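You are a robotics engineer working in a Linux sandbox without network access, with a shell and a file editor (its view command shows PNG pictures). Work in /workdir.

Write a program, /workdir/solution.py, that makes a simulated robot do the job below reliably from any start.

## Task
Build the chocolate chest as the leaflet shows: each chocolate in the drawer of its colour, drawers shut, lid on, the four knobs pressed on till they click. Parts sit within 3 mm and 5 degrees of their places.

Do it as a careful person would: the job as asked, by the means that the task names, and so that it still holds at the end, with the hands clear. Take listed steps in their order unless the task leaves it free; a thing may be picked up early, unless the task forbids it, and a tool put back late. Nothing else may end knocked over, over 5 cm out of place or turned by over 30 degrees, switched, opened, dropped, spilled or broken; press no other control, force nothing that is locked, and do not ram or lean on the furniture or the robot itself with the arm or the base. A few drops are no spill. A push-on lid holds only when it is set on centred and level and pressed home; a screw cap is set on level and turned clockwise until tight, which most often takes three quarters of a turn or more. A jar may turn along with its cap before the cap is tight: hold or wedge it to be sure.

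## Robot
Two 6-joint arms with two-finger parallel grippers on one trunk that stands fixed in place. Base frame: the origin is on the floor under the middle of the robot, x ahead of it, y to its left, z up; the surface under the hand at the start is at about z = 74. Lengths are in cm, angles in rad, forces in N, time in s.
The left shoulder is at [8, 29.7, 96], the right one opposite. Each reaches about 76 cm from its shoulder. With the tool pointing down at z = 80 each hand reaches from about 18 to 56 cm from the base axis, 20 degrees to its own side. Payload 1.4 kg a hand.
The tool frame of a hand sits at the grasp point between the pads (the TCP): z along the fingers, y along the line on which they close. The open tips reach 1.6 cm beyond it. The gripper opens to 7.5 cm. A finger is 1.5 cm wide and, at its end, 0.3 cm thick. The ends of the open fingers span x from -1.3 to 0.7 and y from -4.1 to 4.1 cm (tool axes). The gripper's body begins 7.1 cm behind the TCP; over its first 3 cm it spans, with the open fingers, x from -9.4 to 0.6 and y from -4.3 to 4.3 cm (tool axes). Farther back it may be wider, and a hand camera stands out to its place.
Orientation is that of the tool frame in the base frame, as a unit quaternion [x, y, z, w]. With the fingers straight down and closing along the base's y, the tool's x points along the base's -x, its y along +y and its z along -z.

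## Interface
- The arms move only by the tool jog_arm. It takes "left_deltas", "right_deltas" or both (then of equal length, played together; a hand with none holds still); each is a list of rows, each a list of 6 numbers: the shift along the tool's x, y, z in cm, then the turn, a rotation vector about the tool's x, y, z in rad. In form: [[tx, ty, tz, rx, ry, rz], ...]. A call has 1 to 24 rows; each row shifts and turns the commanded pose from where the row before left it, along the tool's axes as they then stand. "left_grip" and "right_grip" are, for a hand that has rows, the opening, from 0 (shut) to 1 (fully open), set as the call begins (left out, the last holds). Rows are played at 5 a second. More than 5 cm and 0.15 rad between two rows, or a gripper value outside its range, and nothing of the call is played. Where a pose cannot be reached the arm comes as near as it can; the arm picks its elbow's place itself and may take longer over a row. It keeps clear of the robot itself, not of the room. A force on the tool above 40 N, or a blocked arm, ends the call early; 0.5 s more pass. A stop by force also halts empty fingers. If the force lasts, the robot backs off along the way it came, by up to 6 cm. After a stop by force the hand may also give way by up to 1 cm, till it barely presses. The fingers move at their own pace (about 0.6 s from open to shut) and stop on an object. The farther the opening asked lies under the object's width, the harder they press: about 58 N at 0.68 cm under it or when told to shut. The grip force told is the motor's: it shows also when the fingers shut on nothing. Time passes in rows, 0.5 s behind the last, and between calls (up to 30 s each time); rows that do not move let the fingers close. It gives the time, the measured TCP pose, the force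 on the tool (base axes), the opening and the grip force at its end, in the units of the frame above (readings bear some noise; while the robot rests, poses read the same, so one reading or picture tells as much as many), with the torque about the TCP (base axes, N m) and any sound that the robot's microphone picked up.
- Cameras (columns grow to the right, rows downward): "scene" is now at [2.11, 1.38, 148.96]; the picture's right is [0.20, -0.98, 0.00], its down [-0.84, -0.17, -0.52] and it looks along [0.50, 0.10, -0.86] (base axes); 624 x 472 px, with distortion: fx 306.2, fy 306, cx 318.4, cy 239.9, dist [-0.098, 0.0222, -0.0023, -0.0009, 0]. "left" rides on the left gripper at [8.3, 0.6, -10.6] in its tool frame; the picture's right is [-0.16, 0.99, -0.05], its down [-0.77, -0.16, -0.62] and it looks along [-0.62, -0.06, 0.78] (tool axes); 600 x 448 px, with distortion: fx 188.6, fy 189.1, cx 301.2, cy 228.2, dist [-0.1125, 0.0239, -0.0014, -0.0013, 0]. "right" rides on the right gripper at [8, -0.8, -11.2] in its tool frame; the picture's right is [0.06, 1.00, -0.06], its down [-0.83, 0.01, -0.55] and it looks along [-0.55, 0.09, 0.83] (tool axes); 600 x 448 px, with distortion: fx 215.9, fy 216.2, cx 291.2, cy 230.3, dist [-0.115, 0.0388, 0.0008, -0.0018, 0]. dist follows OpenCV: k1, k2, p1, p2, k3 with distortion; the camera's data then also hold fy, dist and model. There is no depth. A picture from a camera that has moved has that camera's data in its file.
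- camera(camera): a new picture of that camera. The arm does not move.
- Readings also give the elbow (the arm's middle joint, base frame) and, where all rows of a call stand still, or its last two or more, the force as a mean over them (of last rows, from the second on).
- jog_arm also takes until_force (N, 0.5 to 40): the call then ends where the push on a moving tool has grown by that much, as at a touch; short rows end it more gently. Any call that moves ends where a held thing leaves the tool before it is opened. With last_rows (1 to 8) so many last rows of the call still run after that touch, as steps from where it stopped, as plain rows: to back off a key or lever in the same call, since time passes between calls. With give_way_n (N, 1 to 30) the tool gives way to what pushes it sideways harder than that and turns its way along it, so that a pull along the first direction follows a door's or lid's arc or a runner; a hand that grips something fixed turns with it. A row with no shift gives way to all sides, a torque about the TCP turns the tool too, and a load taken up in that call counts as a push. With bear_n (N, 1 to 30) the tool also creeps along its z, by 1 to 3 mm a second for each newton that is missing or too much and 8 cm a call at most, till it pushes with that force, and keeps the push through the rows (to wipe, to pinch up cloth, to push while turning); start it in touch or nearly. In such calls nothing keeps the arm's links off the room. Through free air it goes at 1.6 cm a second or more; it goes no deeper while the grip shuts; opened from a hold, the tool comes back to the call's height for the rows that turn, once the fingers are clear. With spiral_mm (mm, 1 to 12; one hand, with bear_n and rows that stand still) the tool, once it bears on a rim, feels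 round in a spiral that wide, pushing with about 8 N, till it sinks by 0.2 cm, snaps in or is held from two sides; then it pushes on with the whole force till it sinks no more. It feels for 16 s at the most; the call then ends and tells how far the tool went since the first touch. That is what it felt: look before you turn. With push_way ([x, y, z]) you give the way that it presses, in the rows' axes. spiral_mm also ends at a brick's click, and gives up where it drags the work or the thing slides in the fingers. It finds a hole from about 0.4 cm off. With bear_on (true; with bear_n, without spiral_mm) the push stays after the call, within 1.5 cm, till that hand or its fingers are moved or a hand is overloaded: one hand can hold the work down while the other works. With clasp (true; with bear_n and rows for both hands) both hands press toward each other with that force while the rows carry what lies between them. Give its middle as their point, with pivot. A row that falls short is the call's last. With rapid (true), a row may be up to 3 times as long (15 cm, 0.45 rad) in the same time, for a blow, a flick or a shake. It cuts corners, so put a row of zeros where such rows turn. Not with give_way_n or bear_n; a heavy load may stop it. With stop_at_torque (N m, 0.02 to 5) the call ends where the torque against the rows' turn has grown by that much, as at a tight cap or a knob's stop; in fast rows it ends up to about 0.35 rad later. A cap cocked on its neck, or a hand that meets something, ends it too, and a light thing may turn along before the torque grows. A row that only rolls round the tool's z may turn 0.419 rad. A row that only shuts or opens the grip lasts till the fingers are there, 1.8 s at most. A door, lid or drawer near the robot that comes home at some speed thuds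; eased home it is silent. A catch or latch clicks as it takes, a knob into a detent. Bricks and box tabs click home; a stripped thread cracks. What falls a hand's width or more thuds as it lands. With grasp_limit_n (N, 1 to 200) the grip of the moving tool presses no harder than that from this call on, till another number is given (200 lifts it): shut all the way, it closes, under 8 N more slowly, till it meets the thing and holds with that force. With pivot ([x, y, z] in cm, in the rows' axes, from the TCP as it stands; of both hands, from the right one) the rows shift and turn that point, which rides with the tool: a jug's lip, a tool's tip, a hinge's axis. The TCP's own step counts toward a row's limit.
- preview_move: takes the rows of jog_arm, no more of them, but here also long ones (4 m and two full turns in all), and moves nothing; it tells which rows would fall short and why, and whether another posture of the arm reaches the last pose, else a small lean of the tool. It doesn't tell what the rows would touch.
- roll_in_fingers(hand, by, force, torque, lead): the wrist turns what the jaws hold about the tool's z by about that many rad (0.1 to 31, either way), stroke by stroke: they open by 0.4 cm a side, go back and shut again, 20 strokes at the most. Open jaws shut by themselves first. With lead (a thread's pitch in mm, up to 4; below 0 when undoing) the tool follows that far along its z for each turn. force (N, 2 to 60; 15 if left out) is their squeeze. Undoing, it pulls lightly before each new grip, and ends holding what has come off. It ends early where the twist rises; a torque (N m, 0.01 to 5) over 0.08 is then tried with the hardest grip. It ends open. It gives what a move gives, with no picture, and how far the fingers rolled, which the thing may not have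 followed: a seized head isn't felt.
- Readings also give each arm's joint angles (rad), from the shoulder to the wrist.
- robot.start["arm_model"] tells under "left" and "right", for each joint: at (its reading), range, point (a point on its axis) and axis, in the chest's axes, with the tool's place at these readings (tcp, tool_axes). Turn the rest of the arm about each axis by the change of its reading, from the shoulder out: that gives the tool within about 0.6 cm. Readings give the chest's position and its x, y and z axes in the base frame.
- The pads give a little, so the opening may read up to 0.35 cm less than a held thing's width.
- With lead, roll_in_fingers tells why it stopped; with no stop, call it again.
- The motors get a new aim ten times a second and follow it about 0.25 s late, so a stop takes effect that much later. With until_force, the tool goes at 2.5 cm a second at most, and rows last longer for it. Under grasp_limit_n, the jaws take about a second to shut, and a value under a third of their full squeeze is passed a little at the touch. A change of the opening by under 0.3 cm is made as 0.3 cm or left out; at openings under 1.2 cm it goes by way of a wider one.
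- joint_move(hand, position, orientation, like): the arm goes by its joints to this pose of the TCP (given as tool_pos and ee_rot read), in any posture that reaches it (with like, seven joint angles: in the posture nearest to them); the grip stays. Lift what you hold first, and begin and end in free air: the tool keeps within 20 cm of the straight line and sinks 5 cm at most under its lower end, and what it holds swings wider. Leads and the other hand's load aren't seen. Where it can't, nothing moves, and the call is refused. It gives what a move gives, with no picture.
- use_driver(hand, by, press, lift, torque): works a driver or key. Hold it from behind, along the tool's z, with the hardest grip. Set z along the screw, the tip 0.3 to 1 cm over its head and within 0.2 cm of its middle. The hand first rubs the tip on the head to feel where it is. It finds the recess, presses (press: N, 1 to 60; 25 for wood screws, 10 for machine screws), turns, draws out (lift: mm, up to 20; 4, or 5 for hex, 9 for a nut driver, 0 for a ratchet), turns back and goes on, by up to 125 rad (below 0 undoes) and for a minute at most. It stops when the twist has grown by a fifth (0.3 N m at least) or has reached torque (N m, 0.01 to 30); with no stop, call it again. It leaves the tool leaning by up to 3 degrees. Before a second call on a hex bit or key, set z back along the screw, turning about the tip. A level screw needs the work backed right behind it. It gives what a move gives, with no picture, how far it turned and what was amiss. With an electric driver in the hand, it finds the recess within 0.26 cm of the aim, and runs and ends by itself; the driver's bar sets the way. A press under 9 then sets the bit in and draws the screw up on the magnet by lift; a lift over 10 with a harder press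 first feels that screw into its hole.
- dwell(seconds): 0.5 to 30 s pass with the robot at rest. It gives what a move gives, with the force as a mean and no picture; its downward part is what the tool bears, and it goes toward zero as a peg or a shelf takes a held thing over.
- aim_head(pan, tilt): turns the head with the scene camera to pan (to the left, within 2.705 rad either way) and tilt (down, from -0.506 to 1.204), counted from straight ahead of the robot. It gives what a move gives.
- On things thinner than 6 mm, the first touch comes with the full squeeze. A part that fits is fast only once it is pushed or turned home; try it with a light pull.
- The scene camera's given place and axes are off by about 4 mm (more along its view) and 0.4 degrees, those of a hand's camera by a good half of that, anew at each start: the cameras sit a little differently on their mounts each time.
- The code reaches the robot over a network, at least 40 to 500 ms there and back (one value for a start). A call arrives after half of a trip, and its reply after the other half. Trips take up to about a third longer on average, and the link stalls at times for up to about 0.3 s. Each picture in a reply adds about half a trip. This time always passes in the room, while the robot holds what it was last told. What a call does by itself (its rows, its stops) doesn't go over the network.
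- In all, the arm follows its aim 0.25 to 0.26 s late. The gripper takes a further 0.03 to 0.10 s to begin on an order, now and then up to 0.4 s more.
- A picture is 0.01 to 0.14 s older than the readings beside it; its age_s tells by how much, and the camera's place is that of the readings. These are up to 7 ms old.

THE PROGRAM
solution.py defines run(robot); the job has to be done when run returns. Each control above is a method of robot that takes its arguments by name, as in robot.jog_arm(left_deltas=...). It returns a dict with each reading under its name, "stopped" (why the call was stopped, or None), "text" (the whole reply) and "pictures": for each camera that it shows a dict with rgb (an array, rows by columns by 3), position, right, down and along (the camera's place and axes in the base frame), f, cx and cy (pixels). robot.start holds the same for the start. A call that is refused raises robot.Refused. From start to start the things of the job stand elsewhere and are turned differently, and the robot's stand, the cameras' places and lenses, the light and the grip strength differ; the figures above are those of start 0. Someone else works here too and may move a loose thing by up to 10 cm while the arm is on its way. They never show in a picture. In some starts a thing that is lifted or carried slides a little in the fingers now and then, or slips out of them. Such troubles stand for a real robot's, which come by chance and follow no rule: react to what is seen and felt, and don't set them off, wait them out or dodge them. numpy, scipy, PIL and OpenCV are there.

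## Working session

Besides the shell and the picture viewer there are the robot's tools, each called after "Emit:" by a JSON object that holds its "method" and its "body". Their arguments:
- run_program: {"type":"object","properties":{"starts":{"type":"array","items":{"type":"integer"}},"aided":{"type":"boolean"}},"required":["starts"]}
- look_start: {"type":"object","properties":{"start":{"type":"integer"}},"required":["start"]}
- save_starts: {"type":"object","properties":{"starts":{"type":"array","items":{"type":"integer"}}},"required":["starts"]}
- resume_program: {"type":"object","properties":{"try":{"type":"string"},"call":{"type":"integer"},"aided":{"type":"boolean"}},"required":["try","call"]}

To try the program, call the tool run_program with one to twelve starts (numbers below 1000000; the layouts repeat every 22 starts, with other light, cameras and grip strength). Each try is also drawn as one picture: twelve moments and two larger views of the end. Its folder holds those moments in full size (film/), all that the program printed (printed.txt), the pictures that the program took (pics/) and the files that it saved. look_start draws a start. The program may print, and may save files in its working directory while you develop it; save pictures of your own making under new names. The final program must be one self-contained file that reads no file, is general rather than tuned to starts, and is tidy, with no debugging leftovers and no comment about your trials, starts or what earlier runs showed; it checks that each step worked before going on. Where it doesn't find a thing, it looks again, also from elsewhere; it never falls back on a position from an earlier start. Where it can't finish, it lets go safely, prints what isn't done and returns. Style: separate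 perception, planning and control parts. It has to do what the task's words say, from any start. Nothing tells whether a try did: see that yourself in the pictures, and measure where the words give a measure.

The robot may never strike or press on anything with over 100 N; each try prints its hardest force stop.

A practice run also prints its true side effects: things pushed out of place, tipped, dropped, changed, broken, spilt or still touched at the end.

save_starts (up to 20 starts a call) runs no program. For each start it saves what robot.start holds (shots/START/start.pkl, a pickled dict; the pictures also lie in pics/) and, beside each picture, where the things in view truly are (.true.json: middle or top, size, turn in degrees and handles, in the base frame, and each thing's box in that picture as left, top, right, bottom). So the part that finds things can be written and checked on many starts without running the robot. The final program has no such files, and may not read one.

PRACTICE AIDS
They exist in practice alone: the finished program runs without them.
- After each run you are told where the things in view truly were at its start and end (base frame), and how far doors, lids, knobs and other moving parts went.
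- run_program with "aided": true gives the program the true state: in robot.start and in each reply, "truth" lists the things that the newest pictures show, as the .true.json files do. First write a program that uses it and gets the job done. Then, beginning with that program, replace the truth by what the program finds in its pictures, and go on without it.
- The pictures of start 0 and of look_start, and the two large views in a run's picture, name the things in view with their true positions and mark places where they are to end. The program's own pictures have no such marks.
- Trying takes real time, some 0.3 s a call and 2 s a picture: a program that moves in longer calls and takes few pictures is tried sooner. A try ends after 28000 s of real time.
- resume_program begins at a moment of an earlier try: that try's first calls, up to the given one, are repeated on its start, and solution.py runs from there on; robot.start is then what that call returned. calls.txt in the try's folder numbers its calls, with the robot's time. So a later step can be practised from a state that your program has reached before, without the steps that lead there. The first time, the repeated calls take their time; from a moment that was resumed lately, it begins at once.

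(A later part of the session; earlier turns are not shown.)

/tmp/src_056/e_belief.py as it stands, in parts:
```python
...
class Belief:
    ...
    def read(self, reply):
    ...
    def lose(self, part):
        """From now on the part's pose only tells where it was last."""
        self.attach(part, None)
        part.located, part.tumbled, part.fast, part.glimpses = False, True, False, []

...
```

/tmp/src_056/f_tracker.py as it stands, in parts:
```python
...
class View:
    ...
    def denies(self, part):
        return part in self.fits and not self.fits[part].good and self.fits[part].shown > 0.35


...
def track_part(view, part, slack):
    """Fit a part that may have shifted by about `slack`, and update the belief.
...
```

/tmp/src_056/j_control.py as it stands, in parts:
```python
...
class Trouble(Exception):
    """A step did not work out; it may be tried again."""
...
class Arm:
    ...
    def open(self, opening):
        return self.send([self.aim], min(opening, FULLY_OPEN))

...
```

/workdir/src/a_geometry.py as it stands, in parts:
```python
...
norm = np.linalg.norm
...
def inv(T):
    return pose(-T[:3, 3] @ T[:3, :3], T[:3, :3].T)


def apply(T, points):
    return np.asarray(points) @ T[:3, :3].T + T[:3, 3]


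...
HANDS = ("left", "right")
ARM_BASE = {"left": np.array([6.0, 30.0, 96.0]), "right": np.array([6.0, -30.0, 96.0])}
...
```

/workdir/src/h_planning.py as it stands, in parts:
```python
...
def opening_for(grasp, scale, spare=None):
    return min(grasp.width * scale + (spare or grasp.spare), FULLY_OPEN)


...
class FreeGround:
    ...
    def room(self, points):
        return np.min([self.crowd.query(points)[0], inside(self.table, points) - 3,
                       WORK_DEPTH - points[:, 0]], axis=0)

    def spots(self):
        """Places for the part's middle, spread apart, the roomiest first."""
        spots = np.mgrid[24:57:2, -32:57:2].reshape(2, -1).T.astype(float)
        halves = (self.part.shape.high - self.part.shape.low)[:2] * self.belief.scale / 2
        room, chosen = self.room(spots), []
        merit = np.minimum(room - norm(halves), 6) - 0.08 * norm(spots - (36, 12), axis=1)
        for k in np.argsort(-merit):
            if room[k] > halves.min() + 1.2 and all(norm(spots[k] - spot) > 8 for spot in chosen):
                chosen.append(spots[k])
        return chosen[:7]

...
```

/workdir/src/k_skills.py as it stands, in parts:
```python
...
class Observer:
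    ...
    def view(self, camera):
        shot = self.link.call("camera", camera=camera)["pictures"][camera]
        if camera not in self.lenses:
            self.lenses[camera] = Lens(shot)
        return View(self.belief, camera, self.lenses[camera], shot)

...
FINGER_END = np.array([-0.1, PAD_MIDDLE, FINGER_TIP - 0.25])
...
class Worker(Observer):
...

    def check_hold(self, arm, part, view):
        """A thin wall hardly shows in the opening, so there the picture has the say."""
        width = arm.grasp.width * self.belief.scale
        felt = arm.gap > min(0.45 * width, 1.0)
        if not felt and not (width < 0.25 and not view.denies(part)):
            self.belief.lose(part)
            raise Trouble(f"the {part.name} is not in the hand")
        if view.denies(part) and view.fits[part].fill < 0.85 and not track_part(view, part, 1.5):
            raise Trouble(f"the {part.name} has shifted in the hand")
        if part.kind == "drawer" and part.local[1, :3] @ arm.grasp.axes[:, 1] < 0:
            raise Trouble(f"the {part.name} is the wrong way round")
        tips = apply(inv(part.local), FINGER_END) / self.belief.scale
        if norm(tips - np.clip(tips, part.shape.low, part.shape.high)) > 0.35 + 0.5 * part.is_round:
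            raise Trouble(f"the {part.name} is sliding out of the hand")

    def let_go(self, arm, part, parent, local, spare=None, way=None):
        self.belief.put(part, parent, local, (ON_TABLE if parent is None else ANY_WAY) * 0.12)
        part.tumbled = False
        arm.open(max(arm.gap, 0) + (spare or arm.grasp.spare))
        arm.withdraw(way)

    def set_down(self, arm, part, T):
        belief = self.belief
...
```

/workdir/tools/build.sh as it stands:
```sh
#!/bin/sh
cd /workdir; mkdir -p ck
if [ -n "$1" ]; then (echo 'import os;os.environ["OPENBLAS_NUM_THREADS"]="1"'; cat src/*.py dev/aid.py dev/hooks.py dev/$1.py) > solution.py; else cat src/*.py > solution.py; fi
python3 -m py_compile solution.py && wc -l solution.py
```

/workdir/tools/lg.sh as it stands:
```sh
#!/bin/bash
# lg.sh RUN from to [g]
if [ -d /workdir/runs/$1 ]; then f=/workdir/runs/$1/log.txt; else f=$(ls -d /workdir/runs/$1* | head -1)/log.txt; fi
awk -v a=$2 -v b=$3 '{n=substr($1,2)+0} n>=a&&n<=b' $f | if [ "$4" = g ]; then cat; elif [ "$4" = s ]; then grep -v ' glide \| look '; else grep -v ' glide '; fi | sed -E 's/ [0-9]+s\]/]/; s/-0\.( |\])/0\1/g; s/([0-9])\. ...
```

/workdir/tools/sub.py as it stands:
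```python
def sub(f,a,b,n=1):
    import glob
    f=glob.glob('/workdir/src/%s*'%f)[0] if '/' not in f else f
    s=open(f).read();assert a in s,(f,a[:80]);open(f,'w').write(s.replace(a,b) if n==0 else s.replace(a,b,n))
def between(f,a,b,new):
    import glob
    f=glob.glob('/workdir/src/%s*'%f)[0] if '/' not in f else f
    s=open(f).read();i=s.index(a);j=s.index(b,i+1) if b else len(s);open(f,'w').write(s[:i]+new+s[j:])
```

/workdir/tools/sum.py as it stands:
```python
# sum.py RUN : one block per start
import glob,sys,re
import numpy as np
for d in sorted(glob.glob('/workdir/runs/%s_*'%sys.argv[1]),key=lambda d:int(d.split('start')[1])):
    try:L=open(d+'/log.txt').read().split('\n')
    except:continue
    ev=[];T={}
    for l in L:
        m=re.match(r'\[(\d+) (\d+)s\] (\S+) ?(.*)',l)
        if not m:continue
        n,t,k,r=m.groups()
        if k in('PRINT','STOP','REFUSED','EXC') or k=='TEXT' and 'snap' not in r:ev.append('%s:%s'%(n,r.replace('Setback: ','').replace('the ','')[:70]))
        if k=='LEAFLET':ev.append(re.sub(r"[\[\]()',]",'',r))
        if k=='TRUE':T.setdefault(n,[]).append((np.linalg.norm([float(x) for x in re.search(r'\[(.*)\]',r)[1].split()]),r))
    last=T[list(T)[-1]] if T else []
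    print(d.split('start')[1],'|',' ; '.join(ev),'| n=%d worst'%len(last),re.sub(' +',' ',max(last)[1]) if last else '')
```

```bash
cd /workdir && python3 - <<'EOF'
exec(open('tools/sub.py').read())
sub('h_','''        for k in np.argsort(-merit):
            if room[k] > halves''','''        if self.part.parent in HANDS:
            merit -= 0.3 * np.maximum(norm(spots - ARM_BASE[self.part.parent][:2], axis=1) - 45, 0)
        for k in np.argsort(-merit):
            if room[k] > halves''')
between('k_','    def check_hold(self, arm, part, view):','    def let_go(','''    def check_hold(self, arm, part, view):
        """The opening tells little of a thin wall or of a light hold; then the picture decides."""
        width, light = arm.grasp.width * self.belief.scale, arm.grasp.style == "edges"
        felt = arm.gap > min(0.45 * width, 1.0) and not light
        seen = (width < 0.25 or light) and not view.denies(part) and self.is_between_fingers(part)
        if not (felt or seen):
            self.belief.lose(part)
            arm.open(opening_for(arm.grasp, self.belief.scale))
            raise Trouble(f"the {part.name} is not in the hand")
        if view.denies(part) and view.fits[part].fill < 0.85 and not track_part(view, part, 1.5):
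            raise Trouble(f"the {part.name} has shifted in the hand")
        if part.kind == "drawer" and part.local[1, :3] @ arm.grasp.axes[:, 1] < 0:
            raise Trouble(f"the {part.name} is the wrong way round")
        if not self.is_between_fingers(part):
            raise Trouble(f"the {part.name} is sliding out of the hand")

    def is_between_fingers(self, part):
        tips = apply(inv(part.local), FINGER_END) / self.belief.scale
        outside = norm(tips - np.clip(tips, part.shape.low, part.shape.high))
        return outside < 0.35 + 0.5 * part.is_round

''')
EOF
grep -h -A3 "\] gap 3\.[0-9]* of 3\.[1-6]" runs/0[45]*/log.txt | grep "look.*| divider" | cut -c1-150 | head -30; cat src/l_fitting.py
```

```text
[193 458s] look l [-0.4  1.2  0.2 -0.1 -0.  -0.1] 5 | divider unseen
[130 250s] look l [ 0.5  0.2  0.4  0.   0.1 -0.1] 6 | divider unseen
[144 236s] look r [-0.3  0.5  0.2  0.   0.1 -0. ] 5 | divider 1 0.70 1.00 0.99 [-1.4  0.2  0.7  1.1 -1.5 -0.2]
[150 247s] look r [-0.8 -0.3  0.1 -0.2  0.1 -0.1] 7 | divider 1 0.86 0.98 0.99 [-0.4  0.  -0.1 -0.2 -0.4 -0.2]
[159 290s] look r [-0.1 -0.1 -0.7  0.  -0.1  0. ] 7 | divider 1 0.72 0.99 1.00 [-0.3  2.9  0.2 -0.5  0.2 -5.2]
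[165 302s] look r [-0.1 -0.   0.4 -0.2 -0.   0. ] 7 | divider 1 1.00 0.98 1.00 [-3.1  2.1  0.1 -0.1  0.1  2.6]
[159 335s] look r [-0.1 -0.5 -0.2 -0.   0.   0. ] 7 | divider 1 0.53 0.91 1.00 [-0.5  1.7 -0.   0.  -0.1 -0.5]
[188 392s] look r [-0.1 -0.2 -0.4  0.  -0.  -0. ] 3 | divider 1 0.97 1.00 1.00 [-0.3  0.5  0.2 -0.2 -0.3 -0.2]
[193 403s] look r [-0.3  0.2  0.4 -0.2  0.  -0. ] 7 | divider 1 1.00 0.99 1.00 [-0.   0.1 -0.1 -0.1  0.6  0.4]
[217 335s] look r [-0.7  0.   0.5 -0.1  0.  -0.2] 7 | divider 1 0.57 0.97 0.98 [-0.8  2.2 -0.4  0.8  0.4 -4.9]
[223 346s] look r [-0.9  0.3  0.1 -0.1 -0.1 -0.2] 4 | divider 1 0.88 0.96 0.98 [-3.   1.9 -0.5 -0.7 -0.3  2.3]
[235 422s] look r [-0.2 -0.  -0.2  0.  -0.1 -0. ] 7 | divider 1 0.66 1.00 0.99 [-0.3 -0.9  0.1  0.3 -0.4  0.2]
[181 367s] look r [-0.1 -0.3 -0.4 -0.  -0.  -0. ] 3 | divider 0 0.27 0.63 1.00 [ 0.1  0.3 -0.   0.   0.  -0. ]
[235 472s] look r [ 0.4 -0.6 -0.8 -0.  -0.1  0. ] 5 | divider 1 0.97 0.99 1.00 [-0.3  0.6 -0.1  0.3 -0.2  0.1]
[263 519s] look r [-0.  -0.   0.1 -0.  -0.   0. ] 6 | divider 1 0.98 1.00 1.00 [ 0.1  0.9  0.3  0.6 -0.   0.1]
[268 526s] look r [-0.4  0.1  0.2 -0.1  0.1 -0.1] 7 | divider 1 1.00 0.98 1.00 [ 0.2  0.1 -0.1 -0.1  0.3 -0.1]
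[303 516s] look r [ 0.2 -0.3 -0.  -0.  -0.   0.1] 7 | divider 1 0.53 0.87 1.00 [-2.   5.3  0.3 -0.8 -0.1 -2.4]
[309 527s] look r [-0.3  0.1 -0.3 -0.1  0.  -0.1] 7 | divider 1 0.59 0.88 1.00 [-0.4  0.4  0.  -0.1 -0.4  1.6]
[206 378s] look r [-0.  -0.4 -0.3  0.1  0.  -0. ] 7 | divider 1 0.49 0.93 1.00 [18.1 -1.6 -0.1 -1.1  1.1 -5.4]
[132 269s] look r [ 0.1 -0.1 -0.8  0.1 -0.1  0. ] 7 | divider 1 0.53 0.86 1.00 [-1.7  4.3  0.2 -1.4 -0.2 -2.9]
[138 281s] look r [-1.9  0.5 -0.2 -0.1 -0.2 -0.3] 5 | divider 1 0.63 0.85 1.00 [-0.1  0.3  0.  -0.5  0.1  0.6]


# =============================================================================
# Skills 3: fitting parts into the chest
# =============================================================================

PRESS_FORCES = (4, 7, 10, 13, 16, 20)


class Fitter(Worker):
    def place_on(self, parent, local):
        return self.belief.pose(parent) @ self.belief.scaled(local)

    def watch(self, arm, part, *others):
        view = self.look(arm, part, *others, self.carcass)
        if part.parent == arm.hand:
            self.check_hold(arm, part, view)
        if view.denies(self.carcass) and not track_part(view, self.carcass, 2.0):
            raise Trouble("the chest is not where it was")
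        return view

    def go_to_chest(self, arm, tool, opening=None):
        """Travel to the chest, and make sure that nobody has moved it meanwhile."""
        chest, before = self.carcass, self.belief.pose(self.carcass)
        self.go(arm, tool, opening)
        view = self.look(arm, chest, *filter(None, [arm.holding()]))
        if (view.denies(chest) and not track_part(view, chest, 2.0)
                or separation(before, self.belief.pose(chest))[0] > 1.5):
            self.survey()
            raise Trouble("the chest has been moved")

    def look_from_side(self, arm, plate):
        """A hand sees a plate that it holds only edge on, so the other hand looks at its face."""
        helper, T = self.arms[other(arm.hand)], self.belief.pose(plate)
        q = plan_view(self.belief, helper.hand, T[:3, 3] + Z, 29, along=T[:3, 0])
        if q is not None and helper.travel(q, FULLY_OPEN):
            self.belief.loosen(plate, freedom(plate) * 0.3)
            self.look(helper, plate, self.carcass)
        self.park([helper.hand])

    def steer(self, arm, part, parent, local, points, step):
        """Move, look and correct till points of the held part are where `local` puts them."""
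        def goal():
            place = self.place_on(parent, local)
            tool = place @ inv(part.local)
            return tool, gauge(tool, apply(place, points * self.belief.scale),
                               self.belief.pose(parent)[:3, :3], step.tolerance)

        chest = self.belief.pose(self.carcass)
        for _ in range(4 if step.free else 2):
            tool, care = goal()
            if step.free:
                arm.trim(tool, care * 1.2)
            else:
                arm.glide([tool], step=0.35, care=care)
            self.watch(arm, part, parent)
            if arm.miss(*goal()) < 1:
                return True
            if separation(chest, self.belief.pose(self.carcass))[0] > 0.35:
                return False
        return step.free and arm.miss(*goal()) < 2.5

    def guide(self, arm, step, aim, turn):
        """Lead a held part through the stages of its way; False where it catches."""
        part, parent = step.part, step.parent
        self.watch(arm, part, parent)
        if part is self.divider:
            self.look_from_side(arm, part)
        if part.kind == "knob":
            self.back_chest(parent)
        self.link.clicks, points = 0, apply(inv(turn), step.way.points)
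        through = all(self.steer(arm, part, parent, aim @ stage_.offset @ turn, points, stage_)
                      for stage_ in step.way.stages[1:])
        if part.kind != "knob":
            return through
        part.fast = (through or self.link.clicks > 0) and self.press_home(arm, part, parent)
        return part.fast

    def insert(self, step):
        """Fetch a part and put it into its seat; where it catches, draw back and aim anew."""
        belief, part, parent, seat, way = self.belief, *step
        seating = plan_seating(belief, part, self.place_on(parent, seat), way)
        arm = self.fetch(part, lambda hand, grasp: seating(hand, grasp)[0])
        turn = seating(arm.hand, arm.grasp)[1]

        def tool_at(stage_):
            return self.place_on(parent, seat @ stage_.offset @ turn) @ inv(part.local)

        self.go_to_chest(arm, tool_at(way.stages[0]))
        rest = belief.scaled(seat) @ pose(R=rot_z(yaw_of(turn)))
        part.haunt, is_in = None if part is self.divider else (parent, rest), False
        for step_aside in (0, 1, -1, 2, -2):
            try:
                is_in = self.guide(arm, step, seat @ pose(way.doubt * step_aside), turn)
            finally:
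                if not is_in and arm.holding():
                    arm.glide([tool_at(stage_) for stage_ in way.stages[1::-1]])
            if is_in:
                short = (inv(self.place_on(parent, seat)) @ belief.pose(part))[1, 3]
                self.let_go(arm, part, parent, shifted(rest, Y * short * (part.kind == "drawer")),
                            way.spare, way.retreat)
                return self.check_seat(arm, part)
        part.tumbled = part.is_round
        raise Trouble(f"the {part.name} does not go in")

    def check_seat(self, arm, part):
        """Look at a part that has been let go; from above, if it does not show from here."""
        view = self.watch(arm, part, part.parent)
        if not view.confirms(part):
            view = self.inspect(part, hand=arm.hand, along=Z)
        if view.denies(part) and view.fits[part].fill < 0.8:
            self.belief.lose(part)
            raise Trouble(f"the {part.name} has not stayed in its seat")

    def back_chest(self, drawer):
        """Set the right hand's fingertips against the back wall, behind a drawer's peg."""
        belief, arm, chest = self.belief, self.arms["right"], self.carcass
        tool, opening = plan_backing(belief, chest, drawer)
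        if tool is None:
            raise Trouble("the right hand does not get behind the chest")
        if (np.array(separation(arm.tool, belief.pose(chest) @ tool)) > (1.5, 0.1)).any():
            self.go(arm, belief.pose(chest) @ shifted(tool, 1.2 * Y), opening)
        self.look(arm, chest)
        arm.glide([belief.pose(chest) @ shifted(tool, -0.05 * Y)], step=0.4)
        self.look(arm, chest)

    def press_home(self, arm, knob, drawer):
        """Press a knob against the backing hand, ever harder till it clicks.

        If no click is heard, a light pull tells: a knob that is fast takes the drawer along.
        """
        backer, push = self.arms["right"], self.belief.pose(self.carcass)[:3, 1]
        rest = {arm: arm.q, backer: backer.q}
        for force in PRESS_FORCES:
            if self.link.clicks or not clasp(rest, {arm: push * force, backer: -push * force}):
                break
        clasp(rest, dict.fromkeys(rest, np.zeros(3)))
        if self.link.clicks:
            return True
        arm.glide([shifted(arm.tool, -0.9 * push)], step=0.3)
        self.watch(arm, knob, drawer)
        return separation(self.belief.pose(knob), self.place_on(drawer, PEG))[0] < 0.15

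    def push_home(self, step):
        """Push a part that lies in the chest to the back, with both fingertips."""
        belief, arm, part, push = self.belief, self.use("left"), step.part, step.way.push
        seat = belief.scaled(step.seat)
        tips = seat @ pose(push.point * belief.scale, tool_axes(QUARTER, rad(44)))

        def tool(ahead, up=0.0):
            return belief.pose(self.carcass) @ shifted(tips, (0, ahead, up)) @ pose((0.6, 0, -FINGER_TIP))

        for beyond in (0.15, 0.3, 0.45):
            start = min(part.local[1, 3] - seat[1, 3], 0) - 1.2
            start -= 1.9 * any(kin.kind == "knob" for kin in belief.family(part))
            self.go(arm, tool(start), push.opening)
            arm.trim(tool(start), tool_gauge(tool(start), (0.1 + 0.1 * push.opening, ) * 2 + (0.3,)))
            arm.glide([tool(beyond)], step=0.35, care=tool_gauge(tool(beyond), 0.2))
            belief.put(part, self.carcass, seat, freedom(part) * 0.2)
            arm.glide([tool(start), tool(start - 0.5, 3.0)], step=1.5)
            self.go(arm, belief.pose(self.carcass) @ seat @ push.lookout, FULLY_OPEN)
            self.check_seat(arm, part)
            if self.sits(step):
                return
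        belief.attach(part, None)
        raise Trouble(f"the {part.name} does not go home")

    def sits(self, step):
        """Whether a part was in its seat when last seen. It cannot be too deep or too far back."""
        part = step.part
        off = inv(self.belief.scaled(step.seat)) @ part.local
        distance = norm(np.clip(off[:3, 3], (-1, -1, 0), (1, part.is_round, 1)))
        return (part.located and part.parent is step.parent and not part.tumbled
                and (part.fast or part.kind != "knob")
                and distance < (0.18 if step.way.push else 0.28) and tilt_of(off) < rad(4)
                and norm(off[:3, 3]) < 0.6)
```

```bash
cd /workdir && cat dev/x3.py && tools/build.sh x3 && python3 tools/lint.py | grep -v 'unused local' | head; df -h /workdir | tail -1; du -sh runs ck
```

```text
def experiment(job,name):
    if name is None:
        job.persist(job.prepare);log(job.belief.scale,job.belief.table);checkpoint(job,'-1')
    try:
        for n,step in list(enumerate(job.steps))[int(name)+1 if name else 0:]:
            job.persist(job.fit,step);checkpoint(job,str(n))
        job.persist(job.check_front);[true_seat(job,s) for s in job.steps];print('DONE')
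    except Trouble as t:print(t)
    job.clear_hands()
TRIES=5
3306 solution.py
unused globals ['CAMERA_CUT', 'PALETTE', '_', 'grid', 'overlay', 'truth_scale']
unused methods ['persistent_id', 'persistent_load'] unused attrs []
unknown attrs ['play']
long lines 87 276
/dev/vda        252G   11G   71G  14% /
4.7G	runs
4.3G	ck
```

Emit:
{"method": "run_program", "body": {"starts": [61,62,1001,1003,1005,1006,1009,1010], "aided": true}}

```text
start 61: the program ran to its end; ended at 1441 s after 1018 calls; force stops 0; side effects: blue sweet broken; picture: runs/058_start61/film.png
truly, at the start (base frame, cm): chest carcass middle [41.7, 21.4, 77.2], turned -100.0 degrees; gold divider middle [53.8, 59.6, 75.2], turned 5.0 degrees; white shelf insert middle [28.5, 60.0, 74.8], turned 145.0 degrees; gold bow lid middle [46.2, -4.3, 74.5], turned -53.0 degrees; green paper drawer middle [54.5, 40.3, 74.5], turned -107.0 degrees; green foil chocolate middle [42.4, 7.9, 74.1], turned 39.0 degrees; blue paper drawer middle [44.3, 41.9, 74.5], turned -122.0 degrees; blue foil chocolate middle [57.9, 12.0, 74.1], turned 99.0 degrees; purple paper drawer middle [52.0, 50.4, 74.5], turned -66.0 degrees; purple foil chocolate middle [53.0, 13.5, 74.1], turned -36.0 degrees; red paper drawer middle [42.2, 50.5, 74.5], turned -60.0 degrees; red foil chocolate middle [61.8, 15.9, 74.1], turned 51.0 degrees; gold drawer knob middle [58.7, 6.7, 73.9], turned 140.0 degrees; gold drawer knob middle [56.2, 33.2, 73.9], turned 172.0 degrees
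truly, at the end (base frame, cm): chest carcass middle [42.8, -2.9, 77.2], turned -128.0 degrees; gold divider middle [42.9, -3.1, 75.4], turned 52.0 degrees; white shelf insert middle [42.9, -3.1, 78.7], turned 52.0 degrees; gold bow lid middle [43.0, -3.0, 82.0], turned -127.0 degrees; green paper drawer middle [44.5, -0.5, 75.3], turned -128.0 degrees; blue paper drawer middle [40.9, -5.1, 75.3], turned -128.0 degrees; purple paper drawer middle [44.4, -0.6, 78.8], turned -128.0 degrees; red paper drawer middle [40.9, -5.0, 78.8], turned -128.0 degrees; gold drawer knob middle [38.0, -2.8, 75.3], turned 52.0 degrees; gold drawer knob middle [41.4, 1.7, 78.8], turned -128.0 degrees; gold drawer knob middle [37.9, -2.7, 78.8], turned 52.0 degrees; gold drawer knob middle [41.5, 1.8, 75.3], turned -128.0 degrees
Setback: the chest has been moved.
Setback: the carcass has slipped out.
DONE
cpu 88 calls 1018

start 62: the program ran to its end; ended at 565 s after 413 calls; force stops 0; side effects: none; picture: runs/058_start62/film.png
truly, at the start (base frame, cm): chest carcass middle [56.4, 19.1, 79.3], turned -111.0 degrees; gold divider middle [49.4, 55.2, 77.0], turned 3.0 degrees; white shelf insert middle [31.8, 56.9, 76.6], turned 154.0 degrees; gold bow lid middle [52.2, -0.7, 76.2], turned -102.0 degrees; blue paper drawer middle [30.3, 43.1, 76.3], turned -82.0 degrees; blue foil chocolate middle [19.8, -0.6, 75.8], turned -30.0 degrees; green paper drawer middle [54.6, 44.2, 76.3], turned -118.0 degrees; green foil chocolate middle [41.8, 22.7, 75.8], turned -90.0 degrees; purple paper drawer middle [30.3, 31.1, 76.3], turned 60.0 degrees; purple foil chocolate middle [31.6, 9.5, 75.8], turned -27.0 degrees; red paper drawer middle [54.8, 32.8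, 76.3], turned 102.0 degrees; red foil chocolate middle [39.2, 2.1, 75.8], turned 26.0 degrees; gold drawer knob middle [40.7, 12.1, 75.5], turned 164.0 degrees; gold drawer knob middle [25.4, 8.3, 75.5], turned 146.0 degrees; gold drawer knob middle [43.5, -17.7, 75.5], turned 149.0 degrees; gold drawer knob middle [60.7, 1.7, 75.5], turned 66.0 degrees
truly, at the end (base frame, cm): chest carcass middle [40.3, -6.4, 79.3], turned -136.0 degrees; gold divider middle [40.4, -6.6, 77.3], turned -136.0 degrees; white shelf insert middle [31.8, 56.9, 76.6], turned 154.0 degrees; gold bow lid middle [28.4, 19.2, 76.2], turned 0.0 degrees; blue paper drawer middle [42.5, -4.0, 77.2], turned -136.0 degrees; blue foil chocolate middle [19.8, -0.6, 75.8], turned -30.0 degrees; green paper drawer middle [37.8, -8.6, 77.2], turned -136.0 degrees; green foil chocolate middle [38.0, -8.9, 76.9], turned -39.0 degrees; purple paper drawer middle [30.3, 31.1, 76.3], turned 60.0 degrees; purple foil chocolate middle [41.9, 35.0, 75.8], turned -27.0 degrees; red paper drawer middle [54.8, 32.8, 76.3], turned 102.0 degrees; red foil chocolate middle [29.9, -18.9, 75.8], turned 27.0 degrees; gold drawer knob middle [40.7, 12.1, 75.5], turned 164.0 degrees; gold drawer knob middle [25.4, 8.3, 75.5], turned 146.0 degrees; gold drawer knob middle [43.5, -17.7, 75.5], turned 149.0 degrees; gold drawer knob middle [60.7, 1.7, 75.5], turned 66.0 degrees
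Setback: the blue chocolate is not where it was.
Setback: the blue chocolate is not where it was.
Setback: the blue chocolate is not where it was.
Setback: the blue chocolate is not where it was.
Setback: the blue chocolate is not where it was.
too many setbacks in one step
cpu 34 calls 413

start 1001: the program ran to its end; ended at 1615 s after 1054 calls; force stops 0; side effects: none; picture: runs/058_start1001/film.png
truly, at the start (base frame, cm): chest carcass middle [39.2, 16.7, 79.4], turned -106.0 degrees; gold divider middle [62.3, 39.9, 77.2], turned -5.0 degrees; white shelf insert middle [44.6, 44.2, 76.7], turned -111.0 degrees; gold bow lid middle [54.8, -27.4, 76.4], turned -129.0 degrees; blue paper drawer middle [57.4, 31.9, 76.4], turned 102.0 degrees; blue foil chocolate middle [36.0, -5.8, 75.9], turned 46.0 degrees; green paper drawer middle [54.6, 19.3, 76.4], turned 92.0 degrees; green foil chocolate middle [44.4, -5.9, 75.9], turned 88.0 degrees; purple paper drawer middle [64.9, 17.9, 76.4], turned -110.0 degrees; purple foil chocolate middle [61.5, -1.2, 75.9], turned 45.0 degrees; red paper drawer middle [42.2, 29.6, 76.4], turned -92.0 degrees; red foil chocolate middle [51.2, 12.0, 75.9], turned 105.0 degrees; gold drawer knob middle [56.0, -7.0, 75.7], turned -114.0 degrees; gold drawer knob middle [48.5, 7.8, 75.7], turned -152.0 degrees; gold drawer knob middle [49.1, -6.9, 75.7], turned -47.0 degrees; gold drawer knob middle [65.9, -11.7, 75.7], turned -130.0 degrees
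truly, at the end (base frame, cm): chest carcass middle [42.4, -3.2, 79.4], turned -130.0 degrees; gold divider middle [42.5, -3.4, 77.4], turned -130.0 degrees; white shelf insert middle [42.5, -3.4, 81.1], turned -130.0 degrees; gold bow lid middle [42.5, -3.2, 84.9], turned -130.0 degrees; blue paper drawer middle [44.3, -0.5, 77.3], turned -130.0 degrees; blue foil chocolate middle [44.6, -0.6, 77.1], turned -29.0 degrees; green paper drawer middle [40.2, -5.5, 77.3], turned -129.0 degrees; green foil chocolate middle [40.5, -5.8, 77.1], turned 101.0 degrees; purple paper drawer middle [44.3, -0.6, 81.2], turned -130.0 degrees; red paper drawer middle [40.2, -5.6, 81.2], turned -130.0 degrees; gold drawer knob middle [36.9, -2.9, 81.2], turned -130.0 degrees; gold drawer knob middle [36.9, -2.9, 77.3], turned 51.0 degrees; gold drawer knob middle [41.1, 2.2, 77.3], turned -130.0 degrees; gold drawer knob middle [41.0, 2.0, 81.2], turned -130.0 degrees
DONE
cpu 93 calls 1054

start 1003: the program ran to its end; ended at 1246 s after 896 calls; force stops 0; side effects: none; picture: runs/058_start1003/film.png
truly, at the start (base frame, cm): chest carcass middle [47.7, 22.9, 78.9], turned 129.0 degrees; gold divider middle [45.4, 59.7, 76.9], turned 8.0 degrees; white shelf insert middle [24.1, 56.6, 76.5], turned -38.0 degrees; gold bow lid middle [48.7, -15.7, 76.2], turned 174.0 degrees; blue paper drawer middle [40.9, 38.8, 76.2], turned 54.0 degrees; blue foil chocolate middle [35.8, 18.6, 75.8], turned -132.0 degrees; green paper drawer middle [46.7, 52.0, 76.2], turned -80.0 degrees; green foil chocolate middle [46.5, 12.2, 75.8], turned -47.0 degrees; purple paper drawer middle [28.3, 32.3, 76.2], turned 137.0 degrees; purple foil chocolate middle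 [59.6, -3.7, 75.8], turned -134.0 degrees; red paper drawer middle [52.7, 39.0, 76.2], turned -68.0 degrees; red foil chocolate middle [59.9, 15.0, 75.8], turned -102.0 degrees; gold drawer knob middle [50.9, 5.9, 75.6], turned 119.0 degrees; gold drawer knob middle [51.4, 9.5, 75.6], turned -38.0 degrees; gold drawer knob middle [48.1, -0.1, 75.6], turned 142.0 degrees; gold drawer knob middle [56.9, 34.0, 75.6], turned -147.0 degrees
truly, at the end (base frame, cm): chest carcass middle [42.9, -1.0, 78.9], turned -129.0 degrees; gold divider middle [43.0, -1.1, 77.1], turned -130.0 degrees; white shelf insert middle [43.0, -1.2, 80.5], turned -130.0 degrees; gold bow lid middle [43.0, -1.3, 83.8], turned -129.0 degrees; blue paper drawer middle [44.6, 1.4, 77.0], turned -129.0 degrees; green paper drawer middle [40.9, -3.2, 77.0], turned -129.0 degrees; purple paper drawer middle [44.6, 1.4, 80.5], turned -129.0 degrees; red paper drawer middle [40.9, -3.1, 80.5], turned -130.0 degrees; gold drawer knob middle [37.9, -0.8, 77.0], turned 51.0 degrees; gold drawer knob middle [41.7, 3.8, 80.5], turned -129.0 degrees; gold drawer knob middle [38.0, -0.7, 80.5], turned -130.0 degrees; gold drawer knob middle [41.7, 3.8, 77.0], turned -129.0 degrees
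DONE
cpu 70 calls 896

start 1005: the program ran to its end; ended at 1423 s after 918 calls; force stops 0; side effects: none; picture: runs/058_start1005/film.png
truly, at the start (base frame, cm): chest carcass middle [44.9, 6.1, 78.5], turned 135.0 degrees; gold divider middle [66.3, 35.9, 76.4], turned -15.0 degrees; white shelf insert middle [39.0, 29.5, 76.0], turned -161.0 degrees; gold bow lid middle [36.7, -31.0, 75.7], turned 134.0 degrees; green paper drawer middle [48.7, 18.8, 75.7], turned 72.0 degrees; green foil chocolate middle [64.4, -2.6, 75.3], turned 23.0 degrees; purple paper drawer middle [59.3, 11.3, 75.7], turned -98.0 degrees; purple foil chocolate middle [46.7, -16.2, 75.3], turned -10.0 degrees; red paper drawer middle [52.4, 26.6, 75.7], turned 77.0 degrees; red foil chocolate middle [38.8, -22.9, 75.3], turned 109.0 degrees; blue paper drawer middle [60.8, 25.2, 75.7], turned -115.0 degrees; blue foil chocolate middle [43.6, -22.3, 75.3], turned -178.0 degrees; gold drawer knob middle [37.2, -4.6, 75.1], turned -76.0 degrees; gold drawer knob middle [44.6, -7.9, 75.1], turned 42.0 degrees; gold drawer knob middle [60.4, 1.3, 75.1], turned -138.0 degrees; gold drawer knob middle [56.7, -7.7, 75.1], turned 18.0 degrees
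truly, at the end (base frame, cm): chest carcass middle [44.5, 4.2, 78.5], turned -118.0 degrees; gold divider middle [44.7, 4.1, 76.6], turned -119.0 degrees; white shelf insert middle [44.7, 4.1, 80.1], turned -118.0 degrees; gold bow lid middle [44.6, 4.2, 83.4], turned 62.0 degrees; green paper drawer middle [45.8, 7.0, 76.5], turned -118.0 degrees; green foil chocolate middle [46.0, 6.9, 76.3], turned 3.0 degrees; purple paper drawer middle [43.0, 1.7, 76.5], turned -118.0 degrees; purple foil chocolate middle [43.3, 1.4, 76.3], turned 29.0 degrees; red paper drawer middle [45.8, 6.8, 80.1], turned -118.0 degrees; blue paper drawer middle [43.0, 1.8, 80.1], turned -118.0 degrees; gold drawer knob middle [39.6, 3.5, 76.5], turned 62.0 degrees; gold drawer knob middle [42.5, 8.8, 76.5], turned -118.0 degrees; gold drawer knob middle [39.6, 3.6, 80.1], turned -118.0 degrees; gold drawer knob middle [42.4, 8.7, 80.1], turned -119.0 degrees
Setback: the fingers have missed the divider.
DONE
cpu 79 calls 918

start 1006: the program ran to its end; ended at 1773 s after 1142 calls; force stops 0; side effects: none; picture: runs/058_start1006/film.png
truly, at the start (base frame, cm): chest carcass middle [59.5, -4.2, 78.9], turned 121.0 degrees; gold divider middle [57.9, 37.5, 76.8], turned -1.0 degrees; white shelf insert middle [30.0, -32.6, 76.3], turned -98.0 degrees; gold bow lid middle [37.5, 35.8, 76.0], turned -153.0 degrees; blue paper drawer middle [46.6, 24.0, 76.1], turned -77.0 degrees; blue foil chocolate middle [33.5, 8.9, 75.6], turned -146.0 degrees; green paper drawer middle [59.8, 18.4, 76.1], turned -85.0 degrees; green foil chocolate middle [51.4, -22.3, 75.6], turned -55.0 degrees; purple paper drawer middle [65.6, 9.8, 76.1], turned -99.0 degrees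; purple foil chocolate middle [47.8, -10.1, 75.6], turned -148.0 degrees; red paper drawer middle [44.4, 9.7, 76.1], turned -95.0 degrees; red foil chocolate middle [40.6, 1.7, 75.6], turned 81.0 degrees; gold drawer knob middle [42.2, -30.8, 75.4], turned 98.0 degrees; gold drawer knob middle [52.5, -18.3, 75.4], turned -129.0 degrees; gold drawer knob middle [40.4, 15.4, 75.4], turned 177.0 degrees; gold drawer knob middle [63.0, -22.3, 75.4], turned -25.0 degrees
truly, at the end (base frame, cm): chest carcass middle [40.6, -2.6, 78.9], turned -131.0 degrees; gold divider middle [40.7, -2.7, 77.0], turned -131.0 degrees; white shelf insert middle [40.8, -2.7, 80.6], turned -131.0 degrees; gold bow lid middle [40.9, -2.7, 84.2], turned -131.0 degrees; blue paper drawer middle [42.5, -0.2, 76.9], turned -131.0 degrees; green paper drawer middle [38.4, -4.8, 76.9], turned -131.0 degrees; purple paper drawer middle [42.5, -0.1, 80.6], turned -131.0 degrees; red paper drawer middle [38.5, -4.7, 80.6], turned -131.0 degrees; gold drawer knob middle [35.4, -2.0, 80.6], turned 49.0 degrees; gold drawer knob middle [39.4, 2.5, 76.9], turned -131.0 degrees; gold drawer knob middle [35.4, -2.2, 76.9], turned 49.0 degrees; gold drawer knob middle [39.5, 2.5, 80.6], turned -131.0 degrees
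Setback: the green chocolate does not sit right.
Setback: the green chocolate had fallen into a drawer.
DONE
cpu 105 calls 1142

start 1009: the program ran to its end; ended at 1463 s after 939 calls; force stops 0; side effects: none; picture: runs/058_start1009/film.png
truly, at the start (base frame, cm): chest carcass middle [50.0, 13.1, 79.3], turned -41.0 degrees; gold divider middle [55.4, 47.4, 77.1], turned 8.0 degrees; white shelf insert middle [36.2, 50.1, 76.6], turned 56.0 degrees; gold bow lid middle [49.6, -31.3, 76.3], turned -148.0 degrees; red paper drawer middle [48.9, 40.1, 76.4], turned 94.0 degrees; red foil chocolate middle [46.2, -5.2, 75.9], turned -160.0 degrees; green paper drawer middle [49.0, 31.4, 76.4], turned -58.0 degrees; green foil chocolate middle [52.8, 0.1, 75.9], turned -1.0 degrees; blue paper drawer middle [60.4, 35.7, 76.4], turned 114.0 degrees; blue foil chocolate middle [55.7, -6.5, 75.9], turned -86.0 degrees; purple paper drawer middle [68.5, 15.4, 76.4], turned -99.0 degrees; purple foil chocolate middle [66.8, -5.6, 75.9], turned 14.0 degrees; gold drawer knob middle [35.1, 8.4, 75.7], turned 148.0 degrees; gold drawer knob middle [38.9, 15.0, 75.7], turned -27.0 degrees; gold drawer knob middle [36.9, -4.1, 75.7], turned -82.0 degrees; gold drawer knob middle [69.1, 7.8, 75.7], turned 14.0 degrees
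truly, at the end (base frame, cm): chest carcass middle [40.1, -5.8, 79.3], turned -138.0 degrees; gold divider middle [40.3, -6.0, 77.3], turned -138.0 degrees; white shelf insert middle [40.2, -6.0, 81.0], turned 42.0 degrees; gold bow lid middle [40.3, -5.9, 84.6], turned -138.0 degrees; red paper drawer middle [42.4, -3.5, 77.2], turned -138.0 degrees; red foil chocolate middle [42.8, -3.7, 77.0], turned 116.0 degrees; green paper drawer middle [37.6, -7.8, 77.2], turned -138.0 degrees; green foil chocolate middle [37.8, -8.1, 77.0], turned 77.0 degrees; blue paper drawer middle [42.3, -3.5, 81.0], turned -138.0 degrees; purple paper drawer middle [37.5, -7.8, 81.0], turned -138.0 degrees; gold drawer knob middle [34.8, -4.8, 81.0], turned 42.0 degrees; gold drawer knob middle [39.7, -0.4, 77.2], turned 42.0 degrees; gold drawer knob middle [34.8, -4.8, 77.2], turned -138.0 degrees; gold drawer knob middle [39.6, -0.5, 81.0], turned -138.0 degrees
Setback: the purple chocolate has slipped out.
DONE
cpu 76 calls 939

start 1010: the program ran to its end; ended at 1466 s after 1030 calls; force stops 0; side effects: none; picture: runs/058_start1010/film.png
truly, at the start (base frame, cm): chest carcass middle [32.6, 10.3, 77.8], turned -94.0 degrees; gold divider middle [59.8, 48.4, 75.8], turned -9.0 degrees; white shelf insert middle [28.1, -23.5, 75.4], turned 13.0 degrees; gold bow lid middle [37.3, 56.4, 75.1], turned 166.0 degrees; green paper drawer middle [45.5, 44.0, 75.2], turned 95.0 degrees; green foil chocolate middle [40.7, 3.1, 74.7], turned 118.0 degrees; red paper drawer middle [42.3, 31.3, 75.2], turned -98.0 degrees; red foil chocolate middle [57.9, 6.0, 74.7], turned 8.0 degrees; blue paper drawer middle [66.5, 34.9, 75.2], turned 98.0 degrees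; blue foil chocolate middle [63.2, 15.8, 74.7], turned -144.0 degrees; purple paper drawer middle [48.0, 20.0, 75.2], turned -122.0 degrees; purple foil chocolate middle [37.5, -6.4, 74.7], turned 113.0 degrees; gold drawer knob middle [53.1, 3.5, 74.5], turned 85.0 degrees; gold drawer knob middle [62.0, 6.9, 74.5], turned -134.0 degrees; gold drawer knob middle [51.9, -20.8, 74.5], turned -48.0 degrees; gold drawer knob middle [44.8, -9.9, 74.5], turned 168.0 degrees
truly, at the end (base frame, cm): chest carcass middle [41.4, -2.4, 77.8], turned -131.0 degrees; gold divider middle [41.5, -2.5, 76.0], turned -131.0 degrees; white shelf insert middle [41.5, -2.6, 79.4], turned 49.0 degrees; gold bow lid middle [41.5, -2.6, 82.7], turned 49.0 degrees; green paper drawer middle [43.1, -0.2, 75.9], turned -131.0 degrees; green foil chocolate middle [43.2, -0.2, 75.7], turned 20.0 degrees; red paper drawer middle [39.4, -4.4, 75.9], turned -131.0 degrees; red foil chocolate middle [39.5, -4.6, 75.7], turned 79.0 degrees; blue paper drawer middle [43.2, -0.1, 79.4], turned -131.0 degrees; purple paper drawer middle [39.4, -4.4, 79.4], turned -132.0 degrees; gold drawer knob middle [36.6, -1.9, 75.9], turned -131.0 degrees; gold drawer knob middle [36.6, -2.0, 79.4], turned 48.0 degrees; gold drawer knob middle [40.3, 2.3, 79.4], turned 49.0 degrees; gold drawer knob middle [40.3, 2.3, 75.9], turned 49.0 degrees
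Setback: the green chocolate has slipped out.
Setback: the shelf has shifted in the hand.
Setback: the blue drawer has slipped out.
Setback: the knob has slipped out.
DONE
cpu 98 calls 1030
```

```bash
cd /workdir; python3 tools/sum.py 058 | cut -c1-250; grep -n "blue choc" runs/058_start61/log.txt | cut -c1-170 | head -30; grep -iE "broken|crack|heard|dent" runs/058_start61/log.txt runs/058_start61/calls.txt | cut -c1-220 | head
```

```text
61 | gbpr 0.65 gbrp 0.34 ; 129:chest has been moved. ; 144:stopped in row 5 (right hand): held thing left tool; commanded pose is ; 145:carcass has slipped out. ; 1015:DONE | n=16 worst purple chocolate [ 1.1 -0. 1.6] 0
62 | bgpr 0.61 bgrp 0.32 ; 351:blue chocolate is not where it was. ; 366:blue chocolate is not where it was. ; 380:blue chocolate is not where it was. ; 395:blue chocolate is not where it was. ; 410:blue chocolate is not where it was. ; 410:too many 
1001 | bgpr 0.79 gbpr 0.37 ; 1052:DONE | n=15 worst purple chocolate [1.4 1.3 1.5] 0
1003 | bgpr 0.51 bgrp 0.29 ; 893:DONE | n=16 worst lid [1.7 0.6 0.3] 0
1005 | gprb 0.65 pgrb 0.35 ; 79:fingers have missed divider. ; 916:DONE | n=15 worst red chocolate [2.2 1.1 0.9] 0
1006 | bgpr 0.65 bgrp 0.33 ; 306:green chocolate does not sit right. ; 354:green chocolate had fallen into a drawer. ; 1139:DONE | n=16 worst red chocolate [-1.9 0.1 1.1] 0
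1009 | rgbp 0.61 grbp 0.35 ; 602:stopped in row 11 (left hand): held thing left tool; commanded pose is ; 603:purple chocolate has slipped out. ; 936:DONE | n=15 worst purple chocolate [ 3.3 -1.7 1.3] 0
1010 | grbp 0.77 rgbp 0.38 ; 60:stopped in row 9 (left hand): held thing left tool; commanded pose is  ; 61:green chocolate has slipped out. ; 368:shelf has shifted in hand. ; 522:stopped in row 10 (left hand): held thing left tool; commanded pose is
281:[398 597s] PICK blue chocolate left round [0.   0.   1.55] 42 0 at [57.6 12.   0. ] 2 up [0. 0. 1.]
282:[403 604s] look l [-0.2  0.3 -0.8  0.2 -0.1  0.1] 7 | blue chocolate 1 1.00 1.00 1.00 [-0.5 -0.3  0.   0.   0.  -0.2]
283:[405 606s] look l [ 0.2 -0.1 -0.2  0.   0.   0. ] 7 | blue chocolate 1 1.00 1.00 0.90 [ 0.3  0.1  0.   0.   0.  -0.2]
287:[409 611s] look l [-0.  -0.2 -0.3  0.1  0.   0. ] 6 | blue chocolate 0 0.75 1.00 0.98 [ 0.2 -0.1  0.1 -0.  -0.  -0. ]
288:[409 611s] SETDOWN blue chocolate [48. 30.] 30 [0. 0. 1.]
289:[412 615s] look l [-0.1 -0.2 -0.2  0.1 -0.  -0.1] 7 | blue chocolate 1 0.94 1.00 0.97 [ 0.4 -0.2  0.3  0.1  0.2  0. ]
294:[418 622s] look l [0.2 0.  0.1 0.  0.  0. ] 7 | blue chocolate 1 1.00 1.00 1.00 [-0.4  0.5  0.  -0.   0.  -0. ]
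295:[418 622s] PICK blue chocolate left round [0.   0.   1.55] 0 0 at [48.1 30.   0. ] 29 up [ 0. -0.  1.]
296:[423 628s] look l [ 0.3 -0.   0.   0.   0.  -0. ] 7 | blue chocolate 1 0.89 1.00 1.00 [-0.2  0.1  0.  -0.   0.  -0. ]
297:[425 630s] look l [ 0.1 -0.2 -0.3  0.1 -0.  -0. ] 7 | blue chocolate 1 0.91 1.00 1.00 [ 0.  0. -0.  0. -0.  0.]
303:[431 639s] look l [ 0.4 -0.3  0.1  0.1  0.   0.1] 5 | blue chocolate 1 0.90 1.00 0.93 [-0.1  0.4 -0.8  0.1 -0.7  0. ]
304:[436 646s] look l [ 0.3 -0.7 -1.1  0.1 -0.2  0.1] 6 | carcass 1 0.92 0.92 0.66 [ 0.   0.1 -0.   0.   0.   0. ] | blue chocolate 1 0.65 0.99 0.92 [-0.  -0.   0.1  0.  
305:[437 646s] look l [ 0.  -0.1 -0.  -0.  -0.  -0. ] 7 | blue chocolate 1 0.61 0.97 0.92 [-0.  -0.   0.  -0.   0.1  0. ] | blue drawer 1 0.87 0.76 0.23 [ 0.  -0.1  0.   
307:[439 648s] look l [ 0.1 -0.4 -0.3 -0.  -0.1  0.1] 6 | blue chocolate 1 0.72 0.88 0.73 [ 0.  -0.  -0.2 -0.1 -0.1  0. ] | blue drawer 1 0.90 0.68 0.12 [ 0. -0.  0.  0. 
308:[439 648s] STEER blue chocolate [-0.07  3.4 ] True [ 0.5 -0.6  1. ] [ 0.5 -0.6  1. ] F [-1.  0. -0.]
310:[441 650s] look l [ 0.3 -0.7 -0.6  0.1 -0.1  0.1] 5 | blue chocolate 0 0.00 0.36 0.11 [-0.  0. -0.  0.  0.  0.] | blue drawer 1 0.93 0.92 0.08 [-0. -0.  0.  0.  0.  0
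311:[441 650s] STEER blue chocolate [-0.07  1.2 ] True [ 0.4  0.4 -1.2] [ 0.4  0.4 -1.2] F [ 0. -0. -1.]
313:[443 652s] look l [ 0.1 -0.3 -0.2  0.  -0.   0. ] 5 | blue chocolate 0 0.00 0.00 0.00 [ 0.  0. -0.  0.  0.  0.] | blue drawer 1 0.84 0.66 0.08 [-0. -0.  0.  0.  0.  0
315:[445 653s] look l [ 0.1 -0.3 -0.2 -0.   0.   0. ] 5 | blue chocolate 0 0.00 0.00 0.00 [ 0.  0. -0.  0.  0.  0.] | blue drawer 1 0.93 0.75 0.07 [-0.  0.  0.  0.  0.  0
316:[445 653s] STEER blue chocolate [-0.07  0.45] True [-0.2 -2.3 -1. ] [-0.2 -2.3 -1. ] F [-1.  1.  1.]
318:[447 655s] look l [ 0.1  0.1 -0.3 -0.1 -0.   0. ] 5 | blue chocolate 0 0.00 0.00 0.00 [ 0. -0. -0.  0.  0.  0.] | blue drawer 1 0.70 0.67 0.07 [-0.  0.  0.  0.  0.  0
319:[447 655s] STEER blue chocolate [0.  0.2] True [-0.3 -1.8  1.2] [-0.3 -1.8  1.2] F [-0. -1.  0.]
321:[450 658s] look l [ 0.1 -0.6 -0.3  0.  -0.1  0.1] 7 | blue chocolate 1 0.62 0.86 0.24 [ 0.9 -0.2  0.5  0.   0.3 -0. ] | blue drawer 1 0.94 0.85 0.27 [-0.  -0.1  0.   
322:[450 658s] INSERTED blue chocolate [  -0.9   -0.2    0.5    0.4    0.  -155.2]
323:[450 658s] TRUE blue chocolate [-0.4 -1.4  0.6] 0
810:[1015 1432s] TRUE blue chocolate [ 0.5 -1.3  0.6] 0
runs/058_start61/log.txt:[846 1176s] TEXT heard: snap
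runs/058_start61/log.txt:[903 1262s] TEXT heard: snap
runs/058_start61/log.txt:[949 1332s] TEXT heard: snap
runs/058_start61/log.txt:[993 1399s] TEXT heard: snap
```

```bash
cd /workdir && tools/lg.sh 058_start62 335 375 | cut -c1-170
```

```text
[337] look l [0.2 -0.3 -0.2 0 0 0.1] 5 | green choc 0 0.00 0.00 0.00 [0 0 0 0 0 0] | green drawer 0 0.39 1.00 0.00 [0 0 0 0 0 0] | carcass 1 0.95 0.91 0.71 [0 0 0 0 0 0]
[337] STEER green choc [-0.07 1.2] True [0.3 -0.7 0.8] [0.3 -0.7 0.8] F [-1 0 0]
[339] look l [-0.1 -0.1 -0.1 0 0 0] 4 | green choc 0 0.00 0.00 0.00 [0 0 0 0 0 0] | green drawer 0 0.36 1.00 0.00 [0 0 0 0 0 0] | carcass 1 0.91 0.93 0.73 [0 0 0 0 0 0]
[339] STEER green choc [-0.07 0.45] True [0.3 -0.2 -1.9] [0.3 -0.2 -1.9] F [0 1 0]
[341] look l [0.1 -0.1 0 0 0 0] 5 | green choc 0 0.00 0.00 0.00 [0 0 0 0 0 0] | green drawer 1 0.88 1.00 0.00 [0.1 0.8 -0.2 0.2 -0.1 -0.5] | carcass 1 0.92 0.95 0.73 [0 0
[341] STEER green choc [0 0.2] True [0.2 0.9 1.3] [0.2 0.9 1.3] F [0 0 0]
[344] look l [0.7 0.3 -0.2 0.1 0 0.1] 5 | green choc 0 0.00 0.00 0.00 [0 0 0 0 0 0] | green drawer 0 0.58 0.40 0.02 [0 0 0 0 0 0] | carcass 1 0.93 0.92 0.76 [0 0.1 0 0 0 
[344] LOOKAT [38 -7 77]
[347] look l [0.3 0.2 0.3 -0.1 0.1 0] 5 | green choc 1 0.64 1.00 0.92 [-1 0.3 0.3 0 -0.2 0] | green drawer 1 0.88 0.84 0.84 [0 -0.4 0 0 -0.1 -0.1] | carcass 1 0.84 0.88 0
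[347] INSERTED green choc [1 -0.2 0.3 -0.3 0.1 -175.1]
[347] TRUE green choc [1.1 0.5 -0.3] 0
[348] CHECKPOINT 3
[348] PICK blue choc left round [0 0 1.55] 0 0 at [19.8 0.3 0] 0 up [0 0 1]
[351] look l [0.1 0.5 0 -0.2 -0.1 -0.1] 5 | blue choc 0 0.16 0.20 1.00 [0 -0.1 0 0 0 0.1]
[351] FIND blue choc False 0s true (0.9, -30.0, 0)
[351] PRINT Setback: the blue choc is not where it was.
[355] SURVEY missing ['blue choc'] wall [0.06 -1 0 70.81] off []
[356] SURVEY missing ['blue choc'] wall [0.06 -1 0 70.81] off []
[356] LOOKAT [20 0 76]
[360] look l [0.8 0.1 -0.2 0 0 0.1] 3
[360] FIND blue choc True 1.61 [19.8 0.3 0] 0 up [0 0 1] 001:2.02 00-1:1.84 010:1.78 0s true (0.9, -30.0, 0)
[360] LOOKAT [20 0 76]
[363] look l [0.2 0.1 -0.4 0 0 0.1] 6 | blue choc 1 0.90 1.00 1.00 [0.1 0 0 0 0 -1.1]
[363] FIND blue choc True 1.81 [19.8 0.3 0] -1 up [0 0 1] 001:2.25 00-1:2.04 010:1.78 0s true (0.9, -30.0, 0)
[363] PICK blue choc left round [0 0 1.55] 0 0 at [19.8 0.3 0] -1 up [0 0 1]
[366] look l [0.6 0.3 0.2 0 0.1 0.1] 5 | blue choc 0 0.00 0.15 1.00 [0 0 0 0 0 0.1]
[366] FIND blue choc False 001:2.25 00-1:2.04 010:1.78 0s true (0.9, -30.0, 0)
[366] PRINT Setback: the blue choc is not where it was.
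[370] SURVEY missing ['blue choc'] wall [0.06 -1 0 70.81] off []
[371] SURVEY missing ['blue choc'] wall [0.06 -1 0 70.81] off []
[371] LOOKAT [20 0 76]
[375] look l [0.5 0.3 -0.3 -0.1 0 0.1] 3
[375] FIND blue choc True 1.61 [19.8 0.3 0] 0 up [0 0 1] 001:2.12 00-1:1.94 010:1.81 0s true (0.9, -30.0, 0)
[375] LOOKAT [20 0 76]
```

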